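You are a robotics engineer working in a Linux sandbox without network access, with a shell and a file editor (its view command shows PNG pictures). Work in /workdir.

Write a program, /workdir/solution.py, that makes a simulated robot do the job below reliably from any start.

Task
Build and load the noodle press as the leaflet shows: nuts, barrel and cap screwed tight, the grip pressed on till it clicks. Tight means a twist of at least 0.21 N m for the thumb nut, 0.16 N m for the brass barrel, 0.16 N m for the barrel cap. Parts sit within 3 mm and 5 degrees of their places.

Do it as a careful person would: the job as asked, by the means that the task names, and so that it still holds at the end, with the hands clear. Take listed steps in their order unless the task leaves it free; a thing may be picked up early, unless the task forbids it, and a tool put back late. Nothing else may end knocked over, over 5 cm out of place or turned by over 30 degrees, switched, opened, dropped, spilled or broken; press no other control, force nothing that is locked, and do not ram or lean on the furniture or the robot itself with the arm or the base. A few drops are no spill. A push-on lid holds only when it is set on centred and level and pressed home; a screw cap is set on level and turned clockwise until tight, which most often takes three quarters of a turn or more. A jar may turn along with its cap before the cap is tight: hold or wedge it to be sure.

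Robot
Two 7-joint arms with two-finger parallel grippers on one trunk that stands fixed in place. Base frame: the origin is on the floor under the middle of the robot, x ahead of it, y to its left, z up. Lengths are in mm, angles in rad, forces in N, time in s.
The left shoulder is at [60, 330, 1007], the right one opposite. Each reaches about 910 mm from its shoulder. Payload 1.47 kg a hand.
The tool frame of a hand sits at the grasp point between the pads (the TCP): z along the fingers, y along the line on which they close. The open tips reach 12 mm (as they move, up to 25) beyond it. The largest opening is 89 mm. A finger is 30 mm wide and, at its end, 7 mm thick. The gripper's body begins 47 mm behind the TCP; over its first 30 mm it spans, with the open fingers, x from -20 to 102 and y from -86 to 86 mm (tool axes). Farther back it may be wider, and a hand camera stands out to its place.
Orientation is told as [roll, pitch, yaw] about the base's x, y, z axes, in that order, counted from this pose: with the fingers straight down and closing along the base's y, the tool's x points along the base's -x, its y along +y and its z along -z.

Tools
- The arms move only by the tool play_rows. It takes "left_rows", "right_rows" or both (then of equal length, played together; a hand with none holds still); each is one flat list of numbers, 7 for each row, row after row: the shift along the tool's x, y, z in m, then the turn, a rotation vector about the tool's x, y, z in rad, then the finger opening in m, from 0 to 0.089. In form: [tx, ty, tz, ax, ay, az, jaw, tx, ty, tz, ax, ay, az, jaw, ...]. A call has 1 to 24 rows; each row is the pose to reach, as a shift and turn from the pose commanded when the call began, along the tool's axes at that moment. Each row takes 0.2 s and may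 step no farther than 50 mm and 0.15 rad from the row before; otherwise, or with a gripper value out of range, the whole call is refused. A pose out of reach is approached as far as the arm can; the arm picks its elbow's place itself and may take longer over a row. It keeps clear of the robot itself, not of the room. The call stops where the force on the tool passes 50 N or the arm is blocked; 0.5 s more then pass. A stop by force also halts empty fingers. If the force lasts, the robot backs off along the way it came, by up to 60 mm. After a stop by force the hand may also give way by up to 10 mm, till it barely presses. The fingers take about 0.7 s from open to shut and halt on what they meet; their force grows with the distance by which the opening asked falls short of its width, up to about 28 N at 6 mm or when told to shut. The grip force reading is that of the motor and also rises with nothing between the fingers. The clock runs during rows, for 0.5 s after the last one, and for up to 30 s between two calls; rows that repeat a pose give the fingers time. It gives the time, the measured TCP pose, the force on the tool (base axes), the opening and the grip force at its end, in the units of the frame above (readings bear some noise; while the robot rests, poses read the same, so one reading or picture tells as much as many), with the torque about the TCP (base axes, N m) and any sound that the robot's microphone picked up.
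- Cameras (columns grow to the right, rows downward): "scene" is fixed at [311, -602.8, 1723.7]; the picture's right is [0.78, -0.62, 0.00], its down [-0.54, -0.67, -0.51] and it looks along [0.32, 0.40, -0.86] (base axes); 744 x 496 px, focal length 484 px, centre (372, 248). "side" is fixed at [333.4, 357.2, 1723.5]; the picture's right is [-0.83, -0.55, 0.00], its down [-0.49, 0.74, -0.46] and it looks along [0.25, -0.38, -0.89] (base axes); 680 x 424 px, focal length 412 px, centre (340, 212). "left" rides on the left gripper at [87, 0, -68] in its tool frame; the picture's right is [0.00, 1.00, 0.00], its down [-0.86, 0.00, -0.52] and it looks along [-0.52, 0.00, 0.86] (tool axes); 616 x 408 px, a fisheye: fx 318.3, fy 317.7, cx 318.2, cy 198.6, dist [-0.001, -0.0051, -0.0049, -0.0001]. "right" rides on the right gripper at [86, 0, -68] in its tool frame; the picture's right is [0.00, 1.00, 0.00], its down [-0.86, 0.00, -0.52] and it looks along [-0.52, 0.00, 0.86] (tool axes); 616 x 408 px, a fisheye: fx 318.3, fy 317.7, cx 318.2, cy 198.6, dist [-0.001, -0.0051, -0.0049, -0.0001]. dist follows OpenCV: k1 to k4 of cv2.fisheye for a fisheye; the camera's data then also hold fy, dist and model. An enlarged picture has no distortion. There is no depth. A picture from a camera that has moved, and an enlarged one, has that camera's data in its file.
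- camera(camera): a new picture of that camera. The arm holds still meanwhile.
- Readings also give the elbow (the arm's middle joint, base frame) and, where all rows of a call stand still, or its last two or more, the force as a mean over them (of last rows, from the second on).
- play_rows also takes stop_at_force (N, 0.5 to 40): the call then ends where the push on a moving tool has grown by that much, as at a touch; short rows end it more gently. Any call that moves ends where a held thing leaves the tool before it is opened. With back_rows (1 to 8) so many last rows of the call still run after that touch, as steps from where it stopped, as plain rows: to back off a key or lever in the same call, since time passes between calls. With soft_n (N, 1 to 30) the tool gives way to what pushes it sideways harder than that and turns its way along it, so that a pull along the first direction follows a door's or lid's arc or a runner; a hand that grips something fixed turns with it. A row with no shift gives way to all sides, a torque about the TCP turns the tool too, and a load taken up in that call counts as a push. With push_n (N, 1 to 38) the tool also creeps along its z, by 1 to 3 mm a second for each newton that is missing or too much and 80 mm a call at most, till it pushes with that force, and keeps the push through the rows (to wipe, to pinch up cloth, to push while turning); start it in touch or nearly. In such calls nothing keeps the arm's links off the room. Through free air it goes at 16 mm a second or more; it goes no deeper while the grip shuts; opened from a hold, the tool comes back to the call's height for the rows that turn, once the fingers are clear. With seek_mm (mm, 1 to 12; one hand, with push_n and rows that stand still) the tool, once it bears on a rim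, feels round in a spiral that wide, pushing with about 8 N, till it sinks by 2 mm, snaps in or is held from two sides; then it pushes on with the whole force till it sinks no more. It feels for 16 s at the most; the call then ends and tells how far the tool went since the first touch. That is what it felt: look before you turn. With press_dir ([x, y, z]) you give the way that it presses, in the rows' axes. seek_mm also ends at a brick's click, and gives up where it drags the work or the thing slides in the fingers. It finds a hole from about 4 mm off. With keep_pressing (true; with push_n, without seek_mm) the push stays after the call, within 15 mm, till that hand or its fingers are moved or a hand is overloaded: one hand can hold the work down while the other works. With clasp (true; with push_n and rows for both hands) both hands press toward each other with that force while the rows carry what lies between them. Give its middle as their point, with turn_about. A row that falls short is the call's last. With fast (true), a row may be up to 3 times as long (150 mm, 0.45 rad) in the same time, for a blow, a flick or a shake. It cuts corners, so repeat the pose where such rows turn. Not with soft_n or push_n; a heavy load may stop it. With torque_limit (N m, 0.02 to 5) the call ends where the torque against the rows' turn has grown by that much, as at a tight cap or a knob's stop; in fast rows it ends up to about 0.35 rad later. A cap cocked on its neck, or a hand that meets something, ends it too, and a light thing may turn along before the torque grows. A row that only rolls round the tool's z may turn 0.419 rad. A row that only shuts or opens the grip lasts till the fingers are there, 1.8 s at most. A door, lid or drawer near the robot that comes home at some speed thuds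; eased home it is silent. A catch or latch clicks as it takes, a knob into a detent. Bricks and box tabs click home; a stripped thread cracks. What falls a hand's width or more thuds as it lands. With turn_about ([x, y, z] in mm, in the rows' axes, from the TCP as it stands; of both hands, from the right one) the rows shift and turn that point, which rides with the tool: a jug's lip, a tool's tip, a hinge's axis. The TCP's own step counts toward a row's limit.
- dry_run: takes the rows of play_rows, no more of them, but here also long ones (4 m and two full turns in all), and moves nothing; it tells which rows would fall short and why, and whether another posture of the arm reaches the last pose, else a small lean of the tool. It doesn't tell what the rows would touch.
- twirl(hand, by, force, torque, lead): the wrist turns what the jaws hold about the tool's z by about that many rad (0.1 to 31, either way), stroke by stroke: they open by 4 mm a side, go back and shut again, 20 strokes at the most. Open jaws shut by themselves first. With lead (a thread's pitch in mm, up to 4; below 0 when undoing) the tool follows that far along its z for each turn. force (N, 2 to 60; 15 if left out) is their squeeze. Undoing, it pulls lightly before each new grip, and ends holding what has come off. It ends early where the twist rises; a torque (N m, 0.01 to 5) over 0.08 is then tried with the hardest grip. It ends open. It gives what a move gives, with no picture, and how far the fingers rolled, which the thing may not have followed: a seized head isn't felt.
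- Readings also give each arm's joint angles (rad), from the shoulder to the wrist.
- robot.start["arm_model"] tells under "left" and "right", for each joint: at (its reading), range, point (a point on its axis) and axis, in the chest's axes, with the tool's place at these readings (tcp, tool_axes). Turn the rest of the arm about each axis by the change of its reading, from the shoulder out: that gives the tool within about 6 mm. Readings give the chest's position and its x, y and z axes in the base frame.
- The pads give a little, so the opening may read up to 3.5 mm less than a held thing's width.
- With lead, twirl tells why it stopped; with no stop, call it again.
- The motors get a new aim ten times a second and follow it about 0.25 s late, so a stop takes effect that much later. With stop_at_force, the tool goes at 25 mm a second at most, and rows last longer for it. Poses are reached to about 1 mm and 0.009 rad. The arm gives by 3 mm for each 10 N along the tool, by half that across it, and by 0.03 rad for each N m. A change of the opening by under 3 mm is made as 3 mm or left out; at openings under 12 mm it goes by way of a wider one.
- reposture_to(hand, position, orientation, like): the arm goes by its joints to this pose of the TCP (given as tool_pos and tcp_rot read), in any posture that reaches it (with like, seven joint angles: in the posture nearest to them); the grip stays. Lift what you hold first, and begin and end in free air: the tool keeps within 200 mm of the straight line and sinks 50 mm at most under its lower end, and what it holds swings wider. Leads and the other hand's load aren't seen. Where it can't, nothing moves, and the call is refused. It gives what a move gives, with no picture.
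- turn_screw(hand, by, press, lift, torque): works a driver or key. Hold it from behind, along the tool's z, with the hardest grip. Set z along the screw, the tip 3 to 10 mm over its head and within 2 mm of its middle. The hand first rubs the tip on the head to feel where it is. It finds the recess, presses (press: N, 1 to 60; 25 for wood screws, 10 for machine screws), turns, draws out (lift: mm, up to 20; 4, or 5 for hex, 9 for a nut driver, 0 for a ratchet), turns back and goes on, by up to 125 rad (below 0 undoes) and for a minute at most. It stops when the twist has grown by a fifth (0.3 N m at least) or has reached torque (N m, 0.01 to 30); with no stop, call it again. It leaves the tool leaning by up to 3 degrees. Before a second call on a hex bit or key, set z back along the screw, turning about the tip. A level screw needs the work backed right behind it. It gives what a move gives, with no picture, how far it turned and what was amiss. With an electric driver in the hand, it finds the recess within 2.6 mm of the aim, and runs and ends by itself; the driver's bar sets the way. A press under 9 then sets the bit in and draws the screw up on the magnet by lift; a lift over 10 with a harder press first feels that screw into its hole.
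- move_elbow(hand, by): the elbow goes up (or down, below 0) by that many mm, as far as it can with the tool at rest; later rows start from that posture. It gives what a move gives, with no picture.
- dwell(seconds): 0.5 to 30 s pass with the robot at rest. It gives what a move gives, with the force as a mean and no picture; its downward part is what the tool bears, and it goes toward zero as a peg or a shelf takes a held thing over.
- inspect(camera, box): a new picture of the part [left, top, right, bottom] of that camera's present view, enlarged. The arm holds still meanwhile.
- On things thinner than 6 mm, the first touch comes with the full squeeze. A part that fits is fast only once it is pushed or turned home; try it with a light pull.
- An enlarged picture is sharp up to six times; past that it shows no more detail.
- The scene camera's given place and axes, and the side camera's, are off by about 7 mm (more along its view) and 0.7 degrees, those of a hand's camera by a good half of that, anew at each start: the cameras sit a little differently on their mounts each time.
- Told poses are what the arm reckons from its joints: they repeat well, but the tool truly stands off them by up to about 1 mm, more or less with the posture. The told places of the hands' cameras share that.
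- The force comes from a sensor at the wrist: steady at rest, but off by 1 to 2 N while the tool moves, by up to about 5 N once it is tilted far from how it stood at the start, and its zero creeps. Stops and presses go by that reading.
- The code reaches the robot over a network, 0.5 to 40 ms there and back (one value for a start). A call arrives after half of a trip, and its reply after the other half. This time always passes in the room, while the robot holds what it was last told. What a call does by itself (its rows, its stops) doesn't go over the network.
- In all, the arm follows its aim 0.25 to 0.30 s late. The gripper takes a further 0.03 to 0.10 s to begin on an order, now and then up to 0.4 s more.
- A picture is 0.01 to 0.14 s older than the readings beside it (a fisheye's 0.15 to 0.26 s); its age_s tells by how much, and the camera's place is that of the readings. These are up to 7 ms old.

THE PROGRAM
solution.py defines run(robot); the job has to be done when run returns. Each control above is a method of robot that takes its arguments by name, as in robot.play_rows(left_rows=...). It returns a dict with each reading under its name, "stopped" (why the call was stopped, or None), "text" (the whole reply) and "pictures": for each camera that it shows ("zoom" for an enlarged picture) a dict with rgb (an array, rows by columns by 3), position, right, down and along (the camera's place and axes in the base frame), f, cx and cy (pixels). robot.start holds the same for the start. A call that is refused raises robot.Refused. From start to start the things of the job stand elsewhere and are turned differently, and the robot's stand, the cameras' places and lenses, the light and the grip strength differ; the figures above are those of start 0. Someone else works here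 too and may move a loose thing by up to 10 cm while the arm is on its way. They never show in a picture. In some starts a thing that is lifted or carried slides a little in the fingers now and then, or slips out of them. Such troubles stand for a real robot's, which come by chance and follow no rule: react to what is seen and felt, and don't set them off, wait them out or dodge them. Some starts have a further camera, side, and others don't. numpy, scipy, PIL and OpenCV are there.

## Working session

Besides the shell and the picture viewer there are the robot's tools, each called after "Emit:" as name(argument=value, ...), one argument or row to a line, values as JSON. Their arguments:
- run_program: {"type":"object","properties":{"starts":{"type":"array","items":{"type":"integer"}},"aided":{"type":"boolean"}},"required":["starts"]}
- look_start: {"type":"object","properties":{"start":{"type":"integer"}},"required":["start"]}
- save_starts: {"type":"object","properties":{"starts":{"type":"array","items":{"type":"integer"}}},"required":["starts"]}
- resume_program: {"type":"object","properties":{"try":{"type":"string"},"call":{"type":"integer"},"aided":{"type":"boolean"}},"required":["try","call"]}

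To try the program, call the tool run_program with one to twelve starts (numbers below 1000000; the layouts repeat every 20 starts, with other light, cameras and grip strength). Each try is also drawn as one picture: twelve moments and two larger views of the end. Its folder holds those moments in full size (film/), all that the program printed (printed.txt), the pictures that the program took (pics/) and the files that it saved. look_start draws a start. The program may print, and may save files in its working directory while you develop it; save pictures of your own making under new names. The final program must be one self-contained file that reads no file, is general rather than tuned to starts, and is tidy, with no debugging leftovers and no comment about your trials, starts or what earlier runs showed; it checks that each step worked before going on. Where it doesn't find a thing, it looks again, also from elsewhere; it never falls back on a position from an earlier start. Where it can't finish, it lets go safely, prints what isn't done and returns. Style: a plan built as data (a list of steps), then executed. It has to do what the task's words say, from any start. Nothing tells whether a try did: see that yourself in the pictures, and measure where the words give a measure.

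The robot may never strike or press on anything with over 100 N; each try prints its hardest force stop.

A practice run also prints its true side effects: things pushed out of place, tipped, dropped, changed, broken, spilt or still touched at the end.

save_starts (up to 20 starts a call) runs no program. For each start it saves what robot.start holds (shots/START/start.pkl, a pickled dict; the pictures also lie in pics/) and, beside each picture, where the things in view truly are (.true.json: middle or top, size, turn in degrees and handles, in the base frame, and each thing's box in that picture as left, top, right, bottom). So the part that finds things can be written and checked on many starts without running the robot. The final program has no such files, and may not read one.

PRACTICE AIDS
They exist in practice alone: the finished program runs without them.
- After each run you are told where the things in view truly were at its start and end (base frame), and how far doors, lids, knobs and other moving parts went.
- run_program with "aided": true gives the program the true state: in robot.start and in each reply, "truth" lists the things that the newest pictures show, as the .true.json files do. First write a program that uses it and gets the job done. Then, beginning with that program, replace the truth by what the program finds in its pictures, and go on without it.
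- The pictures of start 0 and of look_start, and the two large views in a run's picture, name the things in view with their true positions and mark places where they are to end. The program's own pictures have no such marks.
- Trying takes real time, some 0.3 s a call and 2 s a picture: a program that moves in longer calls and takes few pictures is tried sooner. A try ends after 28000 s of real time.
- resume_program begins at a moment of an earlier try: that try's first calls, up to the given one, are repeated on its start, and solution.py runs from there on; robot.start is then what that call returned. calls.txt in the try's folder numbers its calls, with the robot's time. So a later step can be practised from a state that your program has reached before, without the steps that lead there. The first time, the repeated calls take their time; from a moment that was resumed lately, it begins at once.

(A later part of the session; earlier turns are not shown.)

Emit:
run_program(
  starts=[201,202,203,204,205,206,207,208,209,210],
)

```text
start 201: the program ran to its end; ended at 1319 s after 744 calls; force stops 0; side effects: none; picture: runs/040_start201/film.png
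truly, at the start (base frame, mm): press base middle [422.0, -503.0, 799.0], turned -131.0 degrees; catching cup middle [598.0, -573.0, 756.0], turned 46.0 degrees; press yoke middle [698.0, -447.0, 750.0], turned 149.0 degrees; press leg middle [704.0, -201.0, 787.0], turned -132.0 degrees; press leg middle [741.0, -234.0, 787.0], turned -132.0 degrees; press leg middle [779.0, -267.0, 787.0], turned -132.0 degrees; noodle die middle [567.0, -303.0, 748.0], turned -176.0 degrees; dough roll middle [484.0, -682.0, 757.0], turned -113.0 degrees; press plunger middle [346.0, -785.0, 783.0], turned -135.0 degrees; thumb nut middle [549.0, -399.0, 748.0], turned 56.0 degrees; thumb nut middle [458.0, -321.0, 748.0], turned -163.0 degrees; thumb nut middle [623.0, -170.0, 748.0], turned -30.0 degrees; brass barrel middle [323.0, -669.0, 767.0], turned 12.0 degrees; barrel cap middle [46.0, -660.0, 748.0], turned -152.0 degrees; plunger grip middle [135.0, -760.0, 755.0], turned -110.0 degrees
truly, at the end (base frame, mm): press base middle [422.0, -503.0, 799.0], turned -132.0 degrees; catching cup middle [423.0, -505.0, 772.0], turned 67.0 degrees; press yoke middle [406.0, -509.0, 841.0], turned 108.0 degrees; press leg middle [437.0, -433.0, 793.0], turned -121.0 degrees; press leg middle [476.0, -552.0, 793.0], turned -127.0 degrees; press leg middle [353.0, -526.0, 793.0], turned -172.0 degrees; noodle die middle [423.0, -504.0, 852.0], turned 155.0 degrees; dough roll middle [424.0, -505.0, 878.0], turned -155.0 degrees; press plunger middle [422.0, -504.0, 939.0], turned -101.0 degrees; thumb nut middle [476.0, -551.0, 852.0], turned 28.0 degrees; thumb nut middle [437.0, -433.0, 852.0], turned 173.0 degrees; thumb nut middle [354.0, -526.0, 852.0], turned -93.0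 degrees; brass barrel middle [423.0, -504.0, 882.0], turned 127.0 degrees; barrel cap middle [423.0, -504.0, 918.0], turned 105.0 degrees; plunger grip middle [422.0, -504.0, 986.0], turned -56.0 degrees

start 202: the program ran to its end; ended at 1711 s after 953 calls; force stops 0; side effects: none; picture: runs/040_start202/film.png
truly, at the start (base frame, mm): press base middle [675.0, -150.0, 799.0], turned -90.0 degrees; catching cup middle [794.0, -339.0, 756.0], turned -130.0 degrees; press yoke middle [703.0, 67.0, 750.0], turned -81.0 degrees; press leg middle [616.0, 245.0, 787.0], turned -80.0 degrees; press leg middle [665.0, 253.0, 787.0], turned -80.0 degrees; press leg middle [714.0, 262.0, 787.0], turned -80.0 degrees; noodle die middle [543.0, -101.0, 748.0], turned -107.0 degrees; dough roll middle [789.0, -450.0, 757.0], turned -126.0 degrees; press plunger middle [534.0, -304.0, 783.0], turned 137.0 degrees; thumb nut middle [549.0, 51.0, 748.0], turned -28.0 degrees; thumb nut middle [544.0, 109.0, 748.0], turned 155.0 degrees; thumb nut middle [517.0, 251.0, 748.0], turned -116.0 degrees; brass barrel middle [602.0, -467.0, 767.0], turned 11.0 degrees; barrel cap middle [826.0, -140.0, 748.0], turned -158.0 degrees; plunger grip middle [649.0, -596.0, 755.0], turned 130.0 degrees; peg board middle [665.0, 253.0, 754.0], turned -80.0 degrees
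truly, at the end (base frame, mm): press base middle [665.0, -176.0, 799.0], turned -91.0 degrees; catching cup middle [665.0, -176.0, 772.0], turned -68.0 degrees; press yoke middle [684.0, -177.0, 841.0], turned -91.0 degrees; press leg middle [630.0, -113.0, 793.0], turned -106.0 degrees; press leg middle [737.0, -178.0, 793.0], turned -90.0 degrees; press leg middle [629.0, -237.0, 793.0], turned -91.0 degrees; noodle die middle [666.0, -176.0, 852.0], turned -116.0 degrees; dough roll middle [668.0, -174.0, 878.0], turned -114.0 degrees; press plunger middle [667.0, -176.0, 939.0], turned 154.0 degrees; thumb nut middle [628.0, -238.0, 852.0], turned -88.0 degrees; thumb nut middle [631.0, -113.0, 852.0], turned 124.0 degrees; thumb nut middle [737.0, -177.0, 852.0], turned -164.0 degrees; brass barrel middle [666.0, -176.0, 882.0], turned -118.0 degrees; barrel cap middle [666.0, -176.0, 918.0], turned 103.0 degrees; plunger grip middle [666.0, -176.0, 986.0], turned 173.0 degrees; green cruet middle [140.0, -910.0, 797.0], turned -180.0 degrees
trouble: the leg does not go into its place

start 203: the program ran to its end; ended at 1337 s after 754 calls; force stops 0; side effects: none; picture: runs/040_start203/film.png
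truly, at the start (base frame, mm): press base middle [662.0, -65.0, 799.0], turned 89.0 degrees; catching cup middle [763.0, -239.0, 756.0], turned 6.0 degrees; press yoke middle [693.0, 160.0, 750.0], turned -90.0 degrees; press leg middle [644.0, 350.0, 787.0], turned -118.0 degrees; press leg middle [688.0, 326.0, 787.0], turned -118.0 degrees; press leg middle [732.0, 302.0, 787.0], turned -118.0 degrees; noodle die middle [781.0, -325.0, 748.0], turned -166.0 degrees; dough roll middle [658.0, -410.0, 757.0], turned 57.0 degrees; press plunger middle [660.0, -302.0, 783.0], turned -159.0 degrees; thumb nut middle [847.0, -59.0, 748.0], turned 8.0 degrees; thumb nut middle [793.0, 77.0, 748.0], turned -91.0 degrees; thumb nut middle [591.0, 208.0, 748.0], turned 115.0 degrees; brass barrel middle [749.0, -411.0, 767.0], turned 98.0 degrees; barrel cap middle [551.0, -287.0, 748.0], turned -52.0 degrees; plunger grip middle [547.0, -377.0, 755.0], turned -113.0 degrees
truly, at the end (base frame, mm): press base middle [661.0, -64.0, 799.0], turned 88.0 degrees; catching cup middle [662.0, -64.0, 772.0], turned -13.0 degrees; press yoke middle [671.0, -49.0, 841.0], turned -32.0 degrees; press leg middle [590.0, -62.0, 793.0], turned -141.0 degrees; press leg middle [699.0, -4.0, 793.0], turned -147.0 degrees; press leg middle [695.0, -128.0, 793.0], turned -132.0 degrees; noodle die middle [662.0, -64.0, 852.0], turned -175.0 degrees; dough roll middle [663.0, -64.0, 878.0], turned 90.0 degrees; press plunger middle [662.0, -64.0, 939.0], turned -138.0 degrees; thumb nut middle [695.0, -128.0, 852.0], turned -35.0 degrees; thumb nut middle [699.0, -3.0, 852.0], turned -108.0 degrees; thumb nut middle [589.0, -63.0, 852.0], turned 83.0 degrees; brass barrel middle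 [662.0, -64.0, 882.0], turned 121.0 degrees; barrel cap middle [662.0, -64.0, 918.0], turned 153.0 degrees; plunger grip middle [662.0, -64.0, 986.0], turned -82.0 degrees; green cruet middle [140.0, -810.0, 797.0], turned -180.0 degrees

start 204: the program ran to its end; ended at 1627 s after 1096 calls; force stops 0; side effects: none; picture: runs/040_start204/film.png
truly, at the start (base frame, mm): press base middle [687.0, -43.0, 799.0], turned -1.0 degrees; catching cup middle [832.0, -230.0, 756.0], turned 72.0 degrees; press yoke middle [808.0, 165.0, 750.0], turned -118.0 degrees; press leg middle [615.0, 349.0, 787.0], turned -103.0 degrees; press leg middle [663.0, 338.0, 787.0], turned -103.0 degrees; press leg middle [712.0, 327.0, 787.0], turned -103.0 degrees; noodle die middle [543.0, -76.0, 748.0], turned 69.0 degrees; dough roll middle [555.0, -361.0, 757.0], turned 16.0 degrees; press plunger middle [570.0, -476.0, 783.0], turned -154.0 degrees; thumb nut middle [546.0, 20.0, 748.0], turned -77.0 degrees; thumb nut middle [544.0, 299.0, 748.0], turned -39.0 degrees; thumb nut middle [837.0, 314.0, 748.0], turned -41.0 degrees; brass barrel middle [647.0, -288.0, 767.0], turned 156.0 degrees; barrel cap middle [548.0, -241.0, 748.0], turned -66.0 degrees; plunger grip middle [768.0, -426.0, 755.0], turned -24.0 degrees
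truly, at the end (base frame, mm): press base middle [687.0, -45.0, 799.0], turned -1.0 degrees; catching cup middle [687.0, -44.0, 772.0], turned 155.0 degrees; press yoke middle [702.0, -54.0, 841.0], turned -121.0 degrees; press leg middle [624.0, -80.0, 793.0], turned -146.0 degrees; press leg middle [689.0, 27.0, 793.0], turned -138.0 degrees; press leg middle [748.0, -82.0, 793.0], turned -161.0 degrees; noodle die middle [687.0, -44.0, 852.0], turned 62.0 degrees; dough roll middle [688.0, -44.0, 878.0], turned 37.0 degrees; press plunger middle [687.0, -45.0, 939.0], turned -114.0 degrees; thumb nut middle [624.0, -80.0, 852.0], turned -98.0 degrees; thumb nut middle [688.0, 27.0, 852.0], turned -71.0 degrees; thumb nut middle [748.0, -82.0, 852.0], turned -78.0 degrees; brass barrel middle [687.0, -45.0, 882.0], turned -95.0 degrees; barrel cap middle [687.0, -45.0, 918.0], turned -177.0 degrees; plunger grip middle [687.0, -45.0, 986.0], turned 9.0 degrees; green cruet middle [140.0, -810.0, 797.0], turned -180.0 degrees

start 205: the program ran to its end; ended at 1469 s after 805 calls; force stops 0; side effects: none; picture: runs/040_start205/film.png
truly, at the start (base frame, mm): press base middle [675.0, -100.0, 799.0], turned -90.0 degrees; catching cup middle [869.0, -216.0, 756.0], turned 14.0 degrees; press yoke middle [755.0, 103.0, 750.0], turned -105.0 degrees; press leg middle [649.0, 268.0, 787.0], turned -106.0 degrees; press leg middle [697.0, 254.0, 787.0], turned -106.0 degrees; press leg middle [745.0, 241.0, 787.0], turned -106.0 degrees; noodle die middle [666.0, -354.0, 748.0], turned -168.0 degrees; dough roll middle [825.0, -49.0, 757.0], turned 39.0 degrees; press plunger middle [538.0, -161.0, 783.0], turned -18.0 degrees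; thumb nut middle [600.0, -348.0, 748.0], turned 76.0 degrees; thumb nut middle [589.0, 58.0, 748.0], turned 37.0 degrees; thumb nut middle [546.0, 258.0, 748.0], turned -162.0 degrees; brass barrel middle [624.0, -440.0, 767.0], turned 14.0 degrees; barrel cap middle [789.0, -435.0, 748.0], turned -120.0 degrees; plunger grip middle [634.0, -236.0, 755.0], turned -13.0 degrees
truly, at the end (base frame, mm): press base middle [674.0, -99.0, 799.0], turned -90.0 degrees; catching cup middle [675.0, -99.0, 772.0], turned 86.0 degrees; press yoke middle [692.0, -99.0, 841.0], turned -90.0 degrees; press leg middle [637.0, -37.0, 793.0], turned -132.0 degrees; press leg middle [638.0, -161.0, 793.0], turned -141.0 degrees; press leg middle [746.0, -99.0, 793.0], turned -160.0 degrees; noodle die middle [674.0, -99.0, 852.0], turned -165.0 degrees; dough roll middle [674.0, -98.0, 878.0], turned 109.0 degrees; press plunger middle [674.0, -99.0, 939.0], turned -1.0 degrees; thumb nut middle [746.0, -99.0, 852.0], turned 79.0 degrees; thumb nut middle [638.0, -37.0, 852.0], turned 20.0 degrees; thumb nut middle [638.0, -162.0, 852.0], turned 147.0 degrees; brass barrel middle [674.0, -99.0, 882.0], turned 157.0 degrees; barrel cap middle [674.0, -99.0, 918.0], turned 99.0 degrees; plunger grip middle [674.0, -99.0, 986.0], turned -39.0 degrees; green cruet middle [140.0, -860.0, 797.0], turned -180.0 degrees

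start 206: the program ran to its end; ended at 1554 s after 877 calls; force stops 0; side effects: none; picture: runs/040_start206/film.png
truly, at the start (base frame, mm): press base middle [671.0, -91.0, 799.0], turned -85.0 degrees; catching cup middle [718.0, -446.0, 756.0], turned 89.0 degrees; press yoke middle [743.0, 177.0, 750.0], turned 79.0 degrees; press leg middle [656.0, 346.0, 787.0], turned -98.0 degrees; press leg middle [705.0, 339.0, 787.0], turned -98.0 degrees; press leg middle [755.0, 332.0, 787.0], turned -98.0 degrees; noodle die middle [543.0, -437.0, 748.0], turned -119.0 degrees; dough roll middle [850.0, -69.0, 757.0], turned 65.0 degrees; press plunger middle [856.0, -174.0, 783.0], turned -83.0 degrees; thumb nut middle [586.0, 132.0, 748.0], turned -160.0 degrees; thumb nut middle [574.0, 215.0, 748.0], turned 172.0 degrees; thumb nut middle [535.0, 130.0, 748.0], turned -7.0 degrees; brass barrel middle [646.0, -274.0, 767.0], turned 125.0 degrees; barrel cap middle [514.0, -158.0, 748.0], turned -27.0 degrees; plunger grip middle [813.0, -288.0, 755.0], turned -1.0 degrees; peg board middle [705.0, 339.0, 754.0], turned -98.0 degrees
truly, at the end (base frame, mm): press base middle [671.0, -91.0, 799.0], turned -86.0 degrees; catching cup middle [671.0, -89.0, 772.0], turned 156.0 degrees; press yoke middle [661.0, -75.0, 841.0], turned 34.0 degrees; press leg middle [630.0, -31.0, 793.0], turned -147.0 degrees; press leg middle [640.0, -155.0, 793.0], turned -137.0 degrees; press leg middle [743.0, -85.0, 793.0], turned -142.0 degrees; noodle die middle [671.0, -90.0, 852.0], turned -82.0 degrees; dough roll middle [671.0, -89.0, 878.0], turned 0.0 degrees; press plunger middle [671.0, -90.0, 939.0], turned -127.0 degrees; thumb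 nut middle [640.0, -155.0, 852.0], turned 160.0 degrees; thumb nut middle [743.0, -85.0, 852.0], turned 132.0 degrees; thumb nut middle [630.0, -31.0, 852.0], turned -43.0 degrees; brass barrel middle [671.0, -90.0, 882.0], turned -122.0 degrees; barrel cap middle [671.0, -90.0, 918.0], turned 140.0 degrees; plunger grip middle [671.0, -90.0, 986.0], turned 16.0 degrees; green cruet middle [140.0, -810.0, 797.0], turned -180.0 degrees
trouble: the right arm did not arrive: stopped in row 7 (right hand): the held thing left the tool; the commanded pose is now the measured one

start 207: the program ran to its end; ended at 2284 s after 911 calls; force stops 0; side effects: press die on the floor; picture: runs/040_start207/film.png
truly, at the start (base frame, mm): press base middle [691.0, -55.0, 799.0], turned -96.0 degrees; catching cup middle [779.0, -233.0, 756.0], turned -176.0 degrees; press yoke middle [700.0, 142.0, 750.0], turned 90.0 degrees; press leg middle [634.0, 327.0, 787.0], turned -72.0 degrees; press leg middle [682.0, 343.0, 787.0], turned -72.0 degrees; press leg middle [729.0, 359.0, 787.0], turned -72.0 degrees; noodle die middle [589.0, -279.0, 748.0], turned 76.0 degrees; dough roll middle [535.0, -114.0, 757.0], turned -91.0 degrees; press plunger middle [510.0, -353.0, 783.0], turned 178.0 degrees; thumb nut middle [594.0, 166.0, 748.0], turned 69.0 degrees; thumb nut middle [597.0, 250.0, 748.0], turned 177.0 degrees; thumb nut middle [545.0, 70.0, 748.0], turned 37.0 degrees; brass barrel middle [739.0, -450.0, 767.0], turned 16.0 degrees; barrel cap middle [646.0, -351.0, 748.0], turned 175.0 degrees; plunger grip middle [614.0, -463.0, 755.0], turned 124.0 degrees
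truly, at the end (base frame, mm): press base middle [691.0, -55.0, 799.0], turned -96.0 degrees; catching cup middle [691.0, -56.0, 772.0], turned -126.0 degrees; press yoke middle [680.0, -70.0, 841.0], turned 144.0 degrees; press leg middle [661.0, 10.0, 793.0], turned -94.0 degrees; press leg middle [648.0, -113.0, 793.0], turned -102.0 degrees; press leg middle [762.0, -62.0, 793.0], turned -74.0 degrees; noodle die middle [-492.0, -1269.0, 20.0], turned -171.0 degrees; dough roll middle [535.0, -114.0, 757.0], turned -91.0 degrees; press plunger middle [510.0, -353.0, 783.0], turned 178.0 degrees; thumb nut middle [661.0, 10.0, 852.0], turned 43.0 degrees; thumb nut middle [762.0, -62.0, 852.0], turned 137.0 degrees; thumb nut middle [649.0, -114.0, 852.0], turned 1.0 degrees; brass barrel middle [739.0, -450.0, 767.0], turned 16.0 degrees; barrel cap middle [646.0, -351.0, 748.0], turned 175.0 degrees; plunger grip middle [614.0, -463.0, 755.0], turned 124.0 degrees; green cruet middle [140.0, -810.0, 797.0], turned -180.0 degrees
trouble: the left arm did not arrive: stopped in row 5 (left hand): the held thing left the tool; the commanded pose is now the measured one
trouble: the right arm did not arrive: stopped in row 12 (right hand): the held thing left the tool; the commanded pose is now the measured one
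trouble: the die is nowhere to be seen
trouble: the die is nowhere to be seen
trouble: the die is nowhere to be seen
Stopped because the die is nowhere to be seen. Not done: die, barrel, dough, plunger, cap, grip.

start 208: the program ran to its end; ended at 1459 s after 804 calls; force stops 0; side effects: none; picture: runs/040_start208/film.png
truly, at the start (base frame, mm): press base middle [675.0, -150.0, 799.0], turned -90.0 degrees; catching cup middle [865.0, -168.0, 756.0], turned 13.0 degrees; press yoke middle [698.0, 58.0, 750.0], turned -138.0 degrees; press leg middle [618.0, 233.0, 787.0], turned -106.0 degrees; press leg middle [666.0, 220.0, 787.0], turned -106.0 degrees; press leg middle [714.0, 206.0, 787.0], turned -106.0 degrees; noodle die middle [565.0, -329.0, 748.0], turned -130.0 degrees; dough roll middle [889.0, -281.0, 757.0], turned 161.0 degrees; press plunger middle [543.0, -534.0, 783.0], turned -85.0 degrees; thumb nut middle [529.0, -226.0, 748.0], turned -148.0 degrees; thumb nut middle [531.0, 34.0, 748.0], turned 40.0 degrees; thumb nut middle [868.0, -79.0, 748.0], turned 75.0 degrees; brass barrel middle [639.0, -443.0, 767.0], turned 70.0 degrees; barrel cap middle [805.0, -550.0, 748.0], turned 84.0 degrees; plunger grip middle [730.0, -367.0, 755.0], turned -36.0 degrees
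truly, at the end (base frame, mm): press base middle [674.0, -150.0, 799.0], turned -90.0 degrees; catching cup middle [674.0, -150.0, 772.0], turned -35.0 degrees; press yoke middle [692.0, -150.0, 841.0], turned -90.0 degrees; press leg middle [638.0, -87.0, 793.0], turned -131.0 degrees; press leg middle [638.0, -212.0, 793.0], turned -112.0 degrees; press leg middle [747.0, -151.0, 793.0], turned -90.0 degrees; noodle die middle [675.0, -150.0, 852.0], turned -117.0 degrees; dough roll middle [675.0, -151.0, 878.0], turned 165.0 degrees; press plunger middle [674.0, -151.0, 939.0], turned -38.0 degrees; thumb nut middle [639.0, -88.0, 852.0], turned -170.0 degrees; thumb nut middle [638.0, -213.0, 852.0], turned 5.0 degrees; thumb nut middle [746.0, -150.0, 852.0], turned 22.0 degrees; brass barrel middle [674.0, -150.0, 882.0], turned 159.0 degrees; barrel cap middle [674.0, -150.0, 918.0], turned -46.0 degrees; plunger grip middle [674.0, -151.0, 986.0], turned -16.0 degrees; green cruet middle [140.0, -910.0, 797.0], turned -180.0 degrees

start 209: the program ran to its end; ended at 1462 s after 774 calls; force stops 0; side effects: none; picture: runs/040_start209/film.png
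truly, at the start (base frame, mm): press base middle [608.0, -41.0, 799.0], turned 86.0 degrees; catching cup middle [828.0, -134.0, 756.0], turned -122.0 degrees; press yoke middle [849.0, 221.0, 750.0], turned 105.0 degrees; press leg middle [616.0, 331.0, 787.0], turned -93.0 degrees; press leg middle [666.0, 328.0, 787.0], turned -93.0 degrees; press leg middle [716.0, 326.0, 787.0], turned -93.0 degrees; noodle die middle [758.0, -312.0, 748.0], turned 143.0 degrees; dough roll middle [746.0, -21.0, 757.0], turned -24.0 degrees; press plunger middle [843.0, -25.0, 783.0], turned 144.0 degrees; thumb nut middle [677.0, 161.0, 748.0], turned 112.0 degrees; thumb nut middle [659.0, 243.0, 748.0], turned -152.0 degrees; thumb nut middle [659.0, 389.0, 748.0], turned 4.0 degrees; brass barrel middle [573.0, -349.0, 767.0], turned -69.0 degrees; barrel cap middle [666.0, -244.0, 748.0], turned 175.0 degrees; plunger grip middle [642.0, -432.0, 755.0], turned 87.0 degrees; peg board middle [666.0, 328.0, 754.0], turned -93.0 degrees
truly, at the end (base frame, mm): press base middle [608.0, -41.0, 799.0], turned 86.0 degrees; catching cup middle [607.0, -39.0, 772.0], turned -52.0 degrees; press yoke middle [589.0, -39.0, 841.0], turned 86.0 degrees; press leg middle [536.0, -36.0, 793.0], turned -151.0 degrees; press leg middle [648.0, 20.0, 793.0], turned -144.0 degrees; press leg middle [639.0, -105.0, 793.0], turned -144.0 degrees; noodle die middle [608.0, -40.0, 852.0], turned 172.0 degrees; dough roll middle [607.0, -40.0, 878.0], turned -26.0 degrees; press plunger middle [607.0, -40.0, 939.0], turned 112.0 degrees; thumb nut middle [536.0, -36.0, 852.0], turned 77.0 degrees; thumb nut middle [648.0, 19.0, 852.0], turned 171.0 degrees; thumb nut middle [640.0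, -105.0, 852.0], turned -128.0 degrees; brass barrel middle [607.0, -40.0, 882.0], turned -115.0 degrees; barrel cap middle [607.0, -40.0, 918.0], turned 19.0 degrees; plunger grip middle [607.0, -40.0, 986.0], turned 127.0 degrees; green cruet middle [140.0, -810.0, 797.0], turned -180.0 degrees

start 210: the program ran to its end; ended at 2423 s after 956 calls; force stops 0; side effects: press die on the floor; picture: runs/040_start210/film.png
truly, at the start (base frame, mm): press base middle [675.0, -150.0, 799.0], turned -90.0 degrees; catching cup middle [731.0, -474.0, 756.0], turned 20.0 degrees; press yoke middle [730.0, 79.0, 750.0], turned -145.0 degrees; press leg middle [645.0, 254.0, 787.0], turned -89.0 degrees; press leg middle [695.0, 254.0, 787.0], turned -89.0 degrees; press leg middle [745.0, 255.0, 787.0], turned -89.0 degrees; noodle die middle [858.0, -104.0, 748.0], turned -14.0 degrees; dough roll middle [568.0, -468.0, 757.0], turned -162.0 degrees; press plunger middle [850.0, -292.0, 783.0], turned -172.0 degrees; thumb nut middle [585.0, 78.0, 748.0], turned -117.0 degrees; thumb nut middle [517.0, 72.0, 748.0], turned 117.0 degrees; thumb nut middle [531.0, -11.0, 748.0], turned 28.0 degrees; brass barrel middle [761.0, -308.0, 767.0], turned -70.0 degrees; barrel cap middle [652.0, -352.0, 748.0], turned 101.0 degrees; plunger grip middle [579.0, -573.0, 755.0], turned -131.0 degrees
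truly, at the end (base frame, mm): press base middle [675.0, -150.0, 799.0], turned -90.0 degrees; catching cup middle [675.0, -151.0, 772.0], turned 79.0 degrees; press yoke middle [666.0, -165.0, 841.0], turned 151.0 degrees; press leg middle [639.0, -88.0, 793.0], turned -118.0 degrees; press leg middle [639.0, -213.0, 793.0], turned -150.0 degrees; press leg middle [747.0, -150.0, 793.0], turned -72.0 degrees; dough roll middle [568.0, -468.0, 757.0], turned -162.0 degrees; press plunger middle [850.0, -292.0, 783.0], turned -172.0 degrees; thumb nut middle [747.0, -149.0, 852.0], turned -158.0 degrees; thumb nut middle [639.0, -87.0, 852.0], turned 81.0 degrees; thumb nut middle [639.0, -212.0, 852.0], turned -16.0 degrees; brass barrel middle [761.0, -308.0, 767.0], turned -70.0 degrees; barrel cap middle [652.0, -352.0, 748.0], turned 101.0 degrees; plunger grip middle [579.0, -573.0, 755.0], turned -131.0 degrees; green cruet middle [140.0, -910.0, 797.0], turned -180.0 degrees
trouble: the leg does not go into its place
trouble: the right arm did not arrive: stopped in row 24 (right hand): the held thing left the tool; the commanded pose is now the measured one
trouble: the die is nowhere to be seen
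trouble: the die is nowhere to be seen
trouble: the die is nowhere to be seen
Stopped because the die is nowhere to be seen. Not done: die, barrel, dough, plunger, cap, grip.
```

```bash
cd /workdir; for s in 207 210; do awk '/==== step 8/,/TROUBLE/' runs/040_start$s/log.txt | grep -v 'update' | cut -c1-220 | head -16; done; cat dev/slips.py; cd dev; OMP_NUM_THREADS=1 python slips.py 019 022 024 026 027 030 037 038 040
```

```text
[523 981s] ==== step 8
[523 981s] pick die right cost 0 swing, tilt [0. 0.]
[524 986s]   travel right [ 589. -279.  873.] joints [ 0.19  0.3  -0.1   1.94  0.04  0.9  -0.02] off [-0.9 -0.4 -0.5]
[526 986s]   measure die [-0.4  0.2] 0.66 
[527 989s]   travel right [ 590. -279.  785.] joints [ 0.18  0.46 -0.09  1.99  0.07  0.69 -0.05] off [-0.1 -0.1 -0. ]
[528 989s]   measure die [ 0.  -0.1] 0.66 
[530 992s]   grasp die gap 40.0 grip 27.5 force [0.6 0.1 0.3] off [ 0.21 -0.4   0.29]
[532 994s]   hold die gap 40.0 
[533 997s]    > play_rows heard: thud | stopped in row 12 (right hand): the held thing left the tool; the commanded pose is now the measured one
[533 997s]   missed [-17.78  26.81  -4.29] [0.   0.   0.04] stopped in row 12 (right hand): the held thing left the tool; the commanded pose is now the measured one [0.4 0.  0.1]
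[533 997s] TROUBLE the right arm did not arrive: stopped in row 12 (right hand): the held thing left the tool; the commanded pose is now the measured one
[603 1124s] ==== step 8
[603 1124s] pick die right cost 0 swing, tilt [0. 0.]
[604 1130s]   travel right [ 648. -660.  873.] joints [-0.41  0.82 -0.17  1.12  0.13  1.21 -0.06] off [-1.8  0.4  0.4]
[606 1130s]   measure die [-0.6  0.1] 0.7 
[607 1133s]   travel right [ 649. -660.  785.] joints [-0.41  0.93 -0.15  1.19  0.14  1.03 -0.07] off [-0.2  0.1 -0. ]
[608 1133s]   measure die [-0.1  0.1] 0.73 
[610 1136s]   grasp die gap 39.6 grip 28.0 force [-0.2 -0.4  0.3] off [0.2  0.24 0.09]
[612 1138s]   hold die gap 39.6 
[613 1144s]    > play_rows stopped in row 24 (right hand): the held thing left the tool; the commanded pose is now the measured one
[613 1144s]   missed [ -2.13  -0.55 -22.8 ] [ 0. -0. -0.] stopped in row 24 (right hand): the held thing left the tool; the commanded pose is now the measured one [-0.2 -0.5  0.5]
[613 1144s] TROUBLE the right arm did not arrive: stopped in row 24 (right hand): the held thing left the tool; the commanded pose is now the measured one
import glob,re,sys
for f in sorted(glob.glob('/workdir/runs/*/log.txt')):
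    n=int(f.split('/')[-2][:3])
    if n<int(sys.argv[1]): continue
    L=open(f).read().split('\n'); kind=None
    for i,l in enumerate(L):
        if m:=re.search(r'\[\d+ (\d+)s\]   grasp (\w+)',l): kind=m[2]; t0=int(m[1]); at=last
        if m:=re.search(r'travel \w+ (\[.*?\])',l): last=m[1]
        if 'TROUBLE' in l and ('left the tool' in l or 'slipped' in l):
            t=int(re.search(r' (\d+)s\]',l)[1]); row=re.search(r'row (\d+)',l)
            fo=next((x.split('found')[1] for x in L[i:i+14] if re.search('found %s \['%kind,x)),'NOT FOUND')
            print(f.split('/')[-2],kind,'dt',t-t0,'row',row and row[1],'from',at,'->',fo[:50])
019_start82 barrel dt 3 row 5 from [ 548. -437.  842.] ->  barrel [ 540. -456.  778.] 0.60
019_start90 die dt 2 row 5 from [ 851. -102.  790.] ->  die [ 851. -122.  748.] 0.62
019_start90 dough dt 1 row 2 from [ 569. -468.  804.] ->  dough [ 565. -475.  757.] 0.83
019_start90 dough dt 7 row None from [ 569. -468.  804.] ->  dough [ 565. -475.  757.] 0.83
019_start92 nut dt 6 row 8 from [820. 355. 791.] ->  nut [721.  99. 748.] 0.51
019_start96 nut dt 6 row 7 from [841. 202. 791.] ->  nut [742. 194. 748.] 0.77
019_start96 nut dt 5 row 6 from [737. 202. 789.] ->  nut [738. 162. 748.] 0.78
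024_start108 leg dt 1 row 5 from [617. 233. 860.] ->  leg [617. 222. 788.] 0 0.85
024_start117 nut dt 3 row 5 from [ 504. -311.  787.] ->  nut [ 506. -325.  748.] 0 0.80
026_start101 leg dt 2 row 5 from [ 741. -233.  857.] ->  leg [ 747. -227.  788.] 0 0.76
026_start102 leg dt 5 row 9 from [660. 251. 862.] ->  leg [741.  43. 755.] 81 0.82
026_start110 grip dt 5 row 13 from [ 579. -572.  799.] ->  grip [ 480. -515.  762.] 90 0.63
026_start114 die dt 1 row 5 from [ 113. -658.  785.] ->  die [ 116. -658.  748.] 0 0.65
027_start101 yoke dt 2 row 6 from [ 717. -431.  782.] ->  yoke [ 714. -431.  750.] 0 0.52
027_start102 cap dt 4 row 6 from [ 696. -392.  781.] ->  cap [ 686. -338.  748.] 0 0.80
027_start110 grip dt 3 row 6 from [ 579. -572.  799.] ->  grip [ 587. -541.  760.] 59 0.81
027_start114 cup dt 4 row 8 from [ 382. -657.  791.] ->  cup [ 428. -603.  756.] 0 0.63
027_start114 cup dt 12 row None from [ 382. -657.  791.] ->  cup [ 428. -603.  756.] 0 0.63
027_start114 barrel dt 4 row 7 from [  76. -789.  842.] ->  barrel [ 276. -402.  767.] 94 0.48
027_start117 leg dt 2 row 5 from [ 741. -169.  857.] ->  leg [ 743. -168.  788.] 0 0.80
030_start126 dough dt 12 row None from [844. -77. 809.] ->  dough [858. -70. 757.] 0 0.87
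030_start129 yoke dt 2 row 6 from [782. 197. 785.] ->  yoke [791. 203. 750.] 0 0.76
030_start129 yoke dt 6 row 16 from [781. 204. 785.] ->  yoke [586.  53. 766.] 0 0.50
030_start132 dough dt 17 row None from [845.  15. 809.] -> NOT FOUND
037_start140 leg dt 2 row 6 from [579. 302. 857.] ->  leg [575. 312. 788.] 0 0.75
037_start140 yoke dt 1 row 6 from [671. 115. 785.] ->  yoke [681. 122. 750.] 0 0.75
037_start140 cap dt 21 row None from [ 657. -368.  781.] ->  cap [473. -48. 768.] 90 0.45
037_start142 nut dt 6 row 15 from [516. 249. 789.] ->  nut [ 555. -270.  755.] 90 0.62
037_start156 barrel dt 2 row 6 from [ 703. -396.  829.] ->  barrel [ 705. -410.  767.] 94 0.67
038_start161 dough dt 7 row None from [ 485. -684.  804.] ->  dough [ 485. -686.  757.] 0 0.88
040_start206 plunger dt 4 row 7 from [ 851. -174.  864.] ->  plunger [ 778. -227.  753.] 103 0.54
040_start207 yoke dt 4 row 5 from [705. 142. 785.] ->  yoke [709. 109. 750.] 0 0.76
040_start207 die dt 5 row 12 from [ 590. -279.  785.] ->  die [ 486. -518.  748.] 0 0.45
040_start210 die dt 8 row 24 from [ 649. -660.  785.] ->  die [ 472. -575.  748.] 0 0.53/workdir/dev/slips.py:11: SyntaxWarning: invalid escape sequence '\['
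  fo=next((x.split('found')[1] for x in L[i:i+14] if re.search('found %s \['%kind,x)),'NOT FOUND')
```

```bash
cd /workdir && for s in 202 210; do grep calibrated runs/040_start$s/log.txt | cut -c1-140; grep -B48 -m1 'TROUBLE the leg' runs/040_start$s/log.txt | grep -v 'update\|move_elbow\|hold leg\|stuck' | cut -c1-150; done; cat dev/chk.py | head -40
```

```text
[28 78s] calibrated right on base [ 2.15 -0.32 -1.63] [ 0.15 -0.16 -0.02] miss 0.23 z 739.9  [-0.1 -0.  -0.2] [0.1 0.1 0. ] [-0.  -0.1 -0.1]
[95 232s] calibrated left on yoke [-2.77  4.28 -0.16] [-0.26 -0.07  0.14] miss 0.38 z 738.6  [0.2 0.3 0.3] [ 0.  -0.   0.3] [-0.1  0.1  0.3]
[175 350s]   rests at [-36.28 -63.09  64.77] short 48.8
[176 366s]    > play_rows the left tool went since the first touch: [0.1, -0.4, -0.4] | stopped in row 2 (left hand): it sank and bears again, or is h
[177 368s]   lower: above 5.4 aside [ 0.2 -0.1] push [-0.7  0.8  0.1] True
[178 369s]   lower: above 5.3 aside [ 0.1 -0.3] push [-0.6  0.4 -0.1] True
[178 369s]   sought; rests at [-36.03 -64.44  21.28] short 5.3
[181 374s]   travel left [ 608. -210.  960.] joints [ 0.52  0.76  0.38  1.23 -0.35  0.68  0.13] off [-0.4  0.1 -1.1]
[183 374s]   press [0.07 0.47] 0.68 -90.6 
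[184 374s]   host tip [ 0.3  -0.27] 0.8
[190 385s]   lower: above 73.5 aside [ 0.4  -0.74] push [ 0.  -0.6 -1. ] True
[191 387s]   lower: above 49.3 aside [ 0.8  -0.54] push [ 3.1 -4.5 -4. ] True
[192 388s]   lower: above 34.2 aside [-0.07  0.18] push [ 3.3 -4.2 -3.8] True
[193 390s]   lower: above 22.7 aside [-0.39  0.43] push [ 3.5 -4.1 -4.2] True
[194 391s]   lower: above 17.2 aside [-0.52  0.72] push [ 3.4 -4.6 -3.1] True
[195 393s]   lower: above 5.0 aside [-0.61  0.69] push [-0.7 -0.3 -0.7] True
[196 394s]   lower: above 5.0 aside [-0.61  0.69] push [ 1.3 -1.4 -0.9] True
[197 396s]   lower: above 5.0 aside [-0.2   0.21] push [ 1.5 -1.2 -0.9] True
[197 396s]   rests at [-35.3  -64.79  20.99] short 5.0
[198 413s]    > play_rows the left tool went since the first touch: [-0.6, 0.8, -0.4]
[199 415s]   lower: above 4.6 aside [-0.2 -0.1] push [ 1.6  8.4 -3.9] True
[200 416s]   lower: above 4.6 aside [-0.34 -1.16] push [ 1.2  8.5 -3.5] True
[200 416s]   sought; rests at [-36.35 -64.68  20.65] short 4.6
[203 421s]   travel left [ 606. -210.  960.] joints [ 0.53  0.74  0.36  1.24 -0.31  0.67  0.1 ] off [-0.   0.2 -0.2]
[205 421s]   press [-0.19  0.37] 0.73 -91.3 
[206 421s]   host tip [ 0.15 -0.14] 0.8
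[212 431s]   lower: above 75.3 aside [-0.11 -0.9 ] push [-0.4 -2.3  1.2] False
[213 433s]   lower: above 44.9 aside [-0.24 -0.25] push [ 1.1 -4.9 -0.5] False
[214 435s]   lower: above 14.4 aside [-0.26  0.34] push [-0.3 -2.4 -0.5] False
[215 436s]   lower: above 4.7 aside [0.44 0.46] push [ 0.2 -2.6  0. ] False
[216 437s]   lower: above 4.6 aside [0.07 0.49] push [ 0.5 -3.   0.3] True
[217 439s]   lower: above 4.6 aside [0.32 0.45] push [ 0.2 -2.1  0.6] True
[217 439s]   rests at [-34.52 -64.02  20.58] short 4.6
[218 445s]    > play_rows the left tool went since the first touch: [-0.8, 0.5, -0.2] | stopped in row 2 (left hand): it sank and bears again, or is h
[219 446s]   lower: above 4.4 aside [ 0.7 -0.9] push [ 0.7  0.  -0.2] True
[220 448s]   lower: above 4.4 aside [ 0.4 -0.9] push [0.5 0.5 1.2] True
[220 448s]   sought; rests at [-34.16 -64.91  20.46] short 4.4
[222 451s] TROUBLE the leg does not go into its place
[29 70s] calibrated right on base [-1.02  1.05 -2.65] [ 0.1  -0.03 -0.33] miss 0.23 z 740.1  [-0.1 -0.1 -0.2] [-0.1 -0.   0. ] [-0.  -0.   0
[91 206s] calibrated left on yoke [-0.39 -0.1  -4.  ] [-0.23  0.76  0.2 ] miss 0.54 z 739.4  [-0.6 -0.1 -0.1] [ 0.3 -0.8 -0.2] [ 0.1 -0.1 -0
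[193 361s]   lower: above 3.6 aside [-0.6  -0.52] push [ 1.2 -0.6  0.9] True
[194 362s]   lower: above 3.4 aside [-0.5  -0.42] push [ 0.2 -0.1  1.4] True
[194 362s]   rests at [72.66  0.59 19.44] short 3.4
[195 380s]    > play_rows the left tool went since the first touch: [-2.1, 2.7, -0.5]
[196 381s]   lower: above 3.0 aside [0.1 0. ] push [-2.8  6.3 -6.4] True
[197 383s]   lower: above 3.2 aside [ 1.22 -1.14] push [-3.3  6.1 -6. ] True
[197 383s]   sought; rests at [72.17  2.3  19.32] short 3.2
[200 388s]   travel left [ 713. -129.  963.] joints [ 0.52  0.81  0.16  1.13 -0.21  0.61  0.14] off [-0.3  0.4  0. ]
[202 388s]   press [0.05 0.29] 0.45 -89.8 
[203 388s]   host tip [0.02 0.02] 0.91
[209 396s]   lower: above 103.4 aside [0.2  0.71] push [ 0.   0.2 -1. ] True
[210 398s]   lower: above 74.4 aside [0.4  0.91] push [ 0.2  2.6 -0.1] False
[211 400s]   lower: above 45.5 aside [-0.13  0.41] push [-1.8  5.6  1.5] False
[212 402s]   lower: above 14.6 aside [ 0.07 -0.24] push [-0.8  4.8  1.1] False
[213 403s]   lower: above 3.1 aside [-0.78 -0.82] push [0.5 3.1 0.2] False
[214 405s]   lower: above 3.1 aside [ 0.12 -0.56] push [-0.2  2.6  0. ] True
[215 406s]   lower: above 3.1 aside [ 0.03 -0.39] push [-0.5  2.5  0.5] True
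[215 406s]   rests at [71.2   0.94 19.14] short 3.1
[216 423s]    > play_rows the left tool went since the first touch: [-0.4, 1.5, -0.7]
[217 425s]   lower: above 2.6 aside [-0.1 -0.4] push [-3.2  3.7 -5. ] True
[218 426s]   lower: above 2.7 aside [ 1.08 -0.56] push [-3.   2.9 -5.1] True
[218 426s]   sought; rests at [72.27  1.16 18.86] short 2.7
[221 431s]   travel left [ 713. -129.  963.] joints [ 0.53  0.81  0.14  1.13 -0.2   0.61  0.14] off [ 0.1  0.2 -0.2]
[223 431s]   press [ 0.83 -0.29] 0.47 -90.2 
[224 431s]   host tip [-0.92  1.14] 0.89
[229 440s]   lower: above 77.0 aside [-0.82  0.2 ] push [-0.4 -0.1  0.2] False
[230 441s]   lower: above 59.5 aside [-0.42  0.6 ] push [-0.8  0.  -0.4] True
[231 442s]   lower: above 57.9 aside [-0.22  0.8 ] push [-3.1  2.1  0.4] True
[232 444s]   lower: above 27.7 aside [-0.63 -0.41] push [-4.5  2.   1. ] False
[233 446s]   lower: above 7.0 aside [0.98 0.1 ] push [-1.   0.4 -0.1] True
[234 447s]   lower: above 6.7 aside [ 0.88 -0.1 ] push [-0.6  0.  -0.2] True
[235 448s]   lower: above 6.6 aside [ 0.98 -0.  ] push [-0.4 -0.1 -0.2] True
[235 448s]   rests at [71.48  1.9  22.63] short 6.6
[236 457s]    > play_rows the left tool went since the first touch: [-0.4, 0.2, -0.3] | stopped in row 2 (left hand): it sank and bears again, or is h
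[237 458s]   lower: above 2.6 aside [0.1 0.1] push [0.  0.1 0.7] True
[238 459s]   lower: above 2.8 aside [0.2 0.1] push [0.  0.  1.2] True
[238 459s]   sought; rests at [71.56  1.48 18.92] short 2.8
[240 463s] TROUBLE the leg does not go into its place
import glob,re,sys
for f in sorted(glob.glob(f'/workdir/runs/{int(sys.argv[1]):03d}_*/log.txt')):
    print('==',f.split('/')[-2]); kind=None; last=''
    for l in open(f):
        l=l.strip(); t=l.split(']')[0]+']'
        if m:=re.search(r'\] pick (\w+)',l): kind=m[1]
        if m:=re.search(r'rests at .* short (\S+)',l):
            if float(m[1])>2.5 or 'sought' in l: print('  ',t,kind,'sought' if 'sought' in l else 'stuck',m[1])
        elif 'SLID' in l or 'missed' in l or 'slide press' in l or 'blocked' in l or 'crack' in l or 'thud' in l: print('  ',l[:110])
        elif m:=re.search(r'  push .*snap \[.*, (\S+)\] \[.*, (\S+)\]',l): print('   click',m[1],m[2])
```

```bash
cd /workdir && ls runs/040_start204 | grep state | tr '\n' ' '; grep -h "^\[.*\] screw" runs/040_start204/log.txt; grep -c "tight after" runs/040_start20*/log.txt; grep -h "sought\|stuck" runs/040*/log.txt | wc -l;  grep -c "stuck" runs/03[078]*/log.txt runs/040*/log.txt | grep -v ':0'
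```

```text
state00_29.pkl state01_52.pkl state02_101.pkl state03_129.pkl state04_157.pkl state05_180.pkl state06_270.pkl state07_349.pkl state08_767.pkl state09_789.pkl state10_892.pkl state11_938.pkl state12_962.pkl state13_1033.pkl [206 368s] screw nut right [  0. 280.]
[296 540s] screw nut left [  0. 280.]
[373 694s] screw nut right [ 30. 140.]
[851 1234s] screw barrel right [ 10. 160.]
[988 1442s] screw cap right [ 10. 140.]
runs/040_start201/log.txt:5
runs/040_start202/log.txt:5
runs/040_start203/log.txt:5
runs/040_start204/log.txt:5
runs/040_start205/log.txt:5
runs/040_start206/log.txt:5
runs/040_start207/log.txt:3
runs/040_start208/log.txt:5
runs/040_start209/log.txt:5
26
runs/030_start124/log.txt:1
runs/030_start132/log.txt:1
runs/030_start134/log.txt:3
runs/037_start148/log.txt:1
runs/038_start161/log.txt:5
runs/040_start201/log.txt:1
runs/040_start202/log.txt:8
runs/040_start206/log.txt:1
runs/040_start210/log.txt:5
```

```bash
cd /workdir && for s in 202 210; do grep -B22 -m1 'stuck' runs/040_start$s/log.txt | grep -v 'update\|move_elbow\|stuck\|measure' | cut -c1-150; echo; done; grep -B3 stuck runs/040_start202/log.txt | grep 'rests at' | cut -c1-100;  awk '/\[373 694s\] screw/,/tight after/' runs/040_start204/log.txt | grep -v 'update\|> play' | cut -c1-260 | head -30
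```

```text
[132 294s]   grasp leg gap 16.7 grip 28.1 force [ 0.   0.2 -0.2] off [-0.38  0.4   0.41]
[134 296s]   hold leg gap 16.7 
[136 302s]   travel left [ 608. -211.  963.] joints [ 0.47  0.77  0.46  1.22 -0.44  0.7   0.18] off [-0.2  0.3 -0.2]
[138 302s]   press [-0.43  0.37] 0.68 -89.9 
[139 302s]   host tip [ 0.24 -0.2 ] 0.81
[140 302s]   SLID leg [ 0.17 -0.23  2.8 ] 0.57
[140 302s]   hold leg gap 16.4 
[145 312s]   lower: above 75.3 aside [-0.17  0.08] push [-0.7 -0.4  0.9] False
[146 313s]   lower: above 71.5 aside [ 0.23 -0.32] push [ 0.3 -2.   0. ] True
[147 314s]   lower: above 63.3 aside [-0.04 -0.3 ] push [ 1.4 -3.9 -0.9] True
[148 316s]   lower: above 52.5 aside [0.59 0.59] push [ 1.2 -3.3 -0.5] True
[149 317s]   lower: above 51.4 aside [-0.38  0.29] push [ 2.  -4.  -0.8] True
[150 319s]   lower: above 41.0 aside [-0.1  0.4] push [ 0.5 -3.3  0.6] True
[151 320s]   lower: above 40.7 aside [-0.08  0.5 ] push [ 1.1 -3.9  0.1] True
[152 321s]   lower: above 30.6 aside [-0.36  0.49] push [ 0.6 -3.5  0.3] True
[153 323s]   lower: above 5.9 aside [0.11 0.32] push [ 1.1 -3.   0.3] True
[154 325s]   lower: above 5.9 aside [-0.16  0.45] push [-0.3 -0.5  1.3] True
[154 325s]   rests at [-35.   -64.11  21.89] short 5.9

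[153 304s]   examine leg 0.79 [0.47, 0.69, 0.79] 0 
[155 308s]   travel left [738. 257. 866.] joints [-0.5   0.67  0.64  1.8   0.01  0.29 -0.72] off [ 0.5 -0.3 -0.4]
[158 312s]   grasp leg gap 17.6 grip 28.4 force [-0.3  0.7  0. ] off [ 0.06 -0.05 -0.25]
[160 314s]   hold leg gap 17.6 
[161 318s]   travel left [ 713. -129.  963.] joints [ 0.5   0.8   0.18  1.15 -0.24  0.59  0.16] off [-0.7  1.1  1.6]
[163 318s]   press [ 0.41 -0.07] 0.49 -90.3 
[164 318s]   host tip [-0.87  0.32] 0.87
[165 318s]   hold leg gap 17.6 
[170 328s]   lower: above 74.5 aside [0.18 0.24] push [ 0.3 -0.1  0. ] False
[171 330s]   lower: above 45.0 aside [0.18 0.14] push [ 0.   0.2 -0.2] False
[172 332s]   lower: above 13.6 aside [0.38 0.54] push [ 0.8  2.2 -0.6] False
[173 333s]   lower: above 6.7 aside [ 0.48 -0.63] push [0.1 3.1 0.8] False
[174 335s]   lower: above 3.7 aside [-0.31 -0.27] push [0.3 1.  1. ] True
[175 336s]   lower: above 3.7 aside [-0.51 -0.16] push [0.5 0.8 1. ] True
[176 338s]   lower: above 3.7 aside [-0.21 -0.27] push [0.8 0.5 1. ] True
[176 338s]   rests at [71.6   0.73 19.68] short 3.7

[154 325s]   rests at [-35.   -64.11  21.89] short 5.9
[178 369s]   sought; rests at [-36.03 -64.44  21.28] short 5.3
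[200 416s]   sought; rests at [-36.35 -64.68  20.65] short 4.6
[220 448s]   sought; rests at [-34.16 -64.91  20.46] short 4.4
[286 547s]   rests at [72.43 -0.57 18.64] short 2.6
[307 580s]   sought; rests at [73.08 -0.72 18.72] short 2.6
[379 694s]   rests at [-35.53 -62.19 115.7 ] short 4.7
[471 867s]   rests at [-35.71  62.42 116.3 ] short 5.3
[373 694s] screw nut right [ 30. 140.]
[376 705s]    > reposture_to 
[378 713s]   travel right [749. -84. 922.] joints [-0.02  1.02  0.52  0.82  0.08  1.24 -1.36] off [-0.8  0.8 -0.4]
[380 713s]   measure nut [-0.   0.3] 0.67 
[383 721s]   stroke 2.4 gap 27.9 push [-2.7 -0.2  0.8] [ 2.  -3.7  1.5] twist 0.05 []
[387 729s]   stroke 4.9 gap 27.9 push [ 2.4 -0.1  0. ] [ 8.2 -1.8  1.4] twist 0.07 []
[391 737s]   stroke 7.3 gap 27.9 push [2.8 0.8 0. ] [ 1.9 -6.6  1.4] twist 0.07 []
[429 771s]   stroke 9.7 gap 27.6 push [2.7 0.3 0. ] [ 1.7 -3.5  1.5] twist 0.1 [0.   0.25 0.24 0.29 0.28 0.3  0.25 0.27 0.28 0.28 0.26 0.28 0.27 0.29 0.26 0.24 0.26 0.23 0.24 0.23 0.24 0.23 0.24 0.19 0.2  0.19 0.15 0.15 0.18 0.19 0.15 0.12 0.12 0.13 0.1 ]
[438 782s]   stroke 12.2 gap 27.9 push [-4.2 -1.4  1. ] [-9.2 -7.   3.3] twist 0.04 []
[465 807s]   stroke 14.5 gap 27.6 push [-8.  -2.9  2.1] [ 5.2 -1.7  1. ] twist 0.09 [0.   0.23 0.21 0.17 0.18 0.19 0.21 0.19 0.18 0.19 0.17 0.14 0.15 0.13 0.12 0.15 0.13 0.08 0.12 0.11 0.06 0.07 0.07 0.09]
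[470 816s]   stroke 17.0 gap 27.9 push [ 2.4  0.2 -0.2] [ 6.9 -2.   0.7] twist 0.02 []
[498 842s]   stroke 19.4 gap 27.6 push [4.  0.5 0.1] [ 1.9 -5.   1.1] twist 0.12 [0.   0.23 0.27 0.22 0.23 0.24 0.23 0.24 0.22 0.22 0.2  0.2  0.19 0.2  0.2  0.18 0.17 0.17 0.18 0.13 0.14 0.1  0.11 0.1  0.12]
[507 853s]   stroke 21.8 gap 27.6 push [-2.8 -0.8  0.6] [-5.1 -5.2  1.8] twist 0.04 []
[511 861s]   stroke 24.3 gap 27.9 push [-4.1 -1.1  1. ] [-1.6 -4.3  1.3] twist -0.02 []
[515 869s]   stroke 26.7 gap 27.9 push [1.  0.1 0.1] [ 3.4 -1.   0.5] twist -0.01 []
[563 911s]   stroke 29.1 gap 27.9 push [1.5 0.3 0.1] [0.  0.7 0.8] twist 0.07 [0.   0.16 0.17 0.18 0.2  0.21 0.24 0.2  0.17 0.22 0.2  0.19 0.24 0.24 0.22 0.28 0.24 0.23 0.22 0.24 0.25 0.21 0.25 0.27 0.27 0.23 0.24 0.2  0.21 0.18 0.18 0.21 0.2  0.18 0.14 0.14 0
 0.12 0.09 0.08 0.09 0.09 0.07]
[612 954s]   stroke 31.5 gap 27.6 push [ 1.2  0.4 -0.1] [ 1.9 -6.4  0.8] twist 0.01 []
[661 997s]   stroke 34.0 gap 27.6 push [ 1.2  0.5 -0.2] [2.4 1.5 0.6] twist 0.01 []
[710 1040s]   stroke 36.4 gap 27.6 push [-3.  -1.1  1. ] [-5.2 -0.3  1.5] twist -0.01 []
[754 1081s]   stroke 38.8 gap 27.9 push [-2.9 -1.1  0.6] [ 2.2 -6.2  0.8] twist 0.16 [0.   0.21 0.23 0.17 0.19 0.21 0.22 0.24 0.23 0.23 0.21 0.22 0.2  0.25 0.23 0.23 0.24 0.21 0.2  0.22 0.23 0.2  0.21 0.17 0.19 0.18 0.15 0.17 0.16 0.17 0.2  0.12 0.12 0.1  0.11
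 0.07 0.16]
[763 1092s]   tight after 39.0 [0.   0.21 0.23 0.17 0.19 0.21 0.22 0.24 0.23 0.23 0.21 0.22 0.2  0.25 0.23 0.23 0.24 0.21 0.2  0.22 0.23 0.2  0.21 0.17 0.19 0.18 0.15 0.17 0.16 0.17 0.2  0.12 0.12 0.1  0.11 0.07 0.14 0.16 0.05
```

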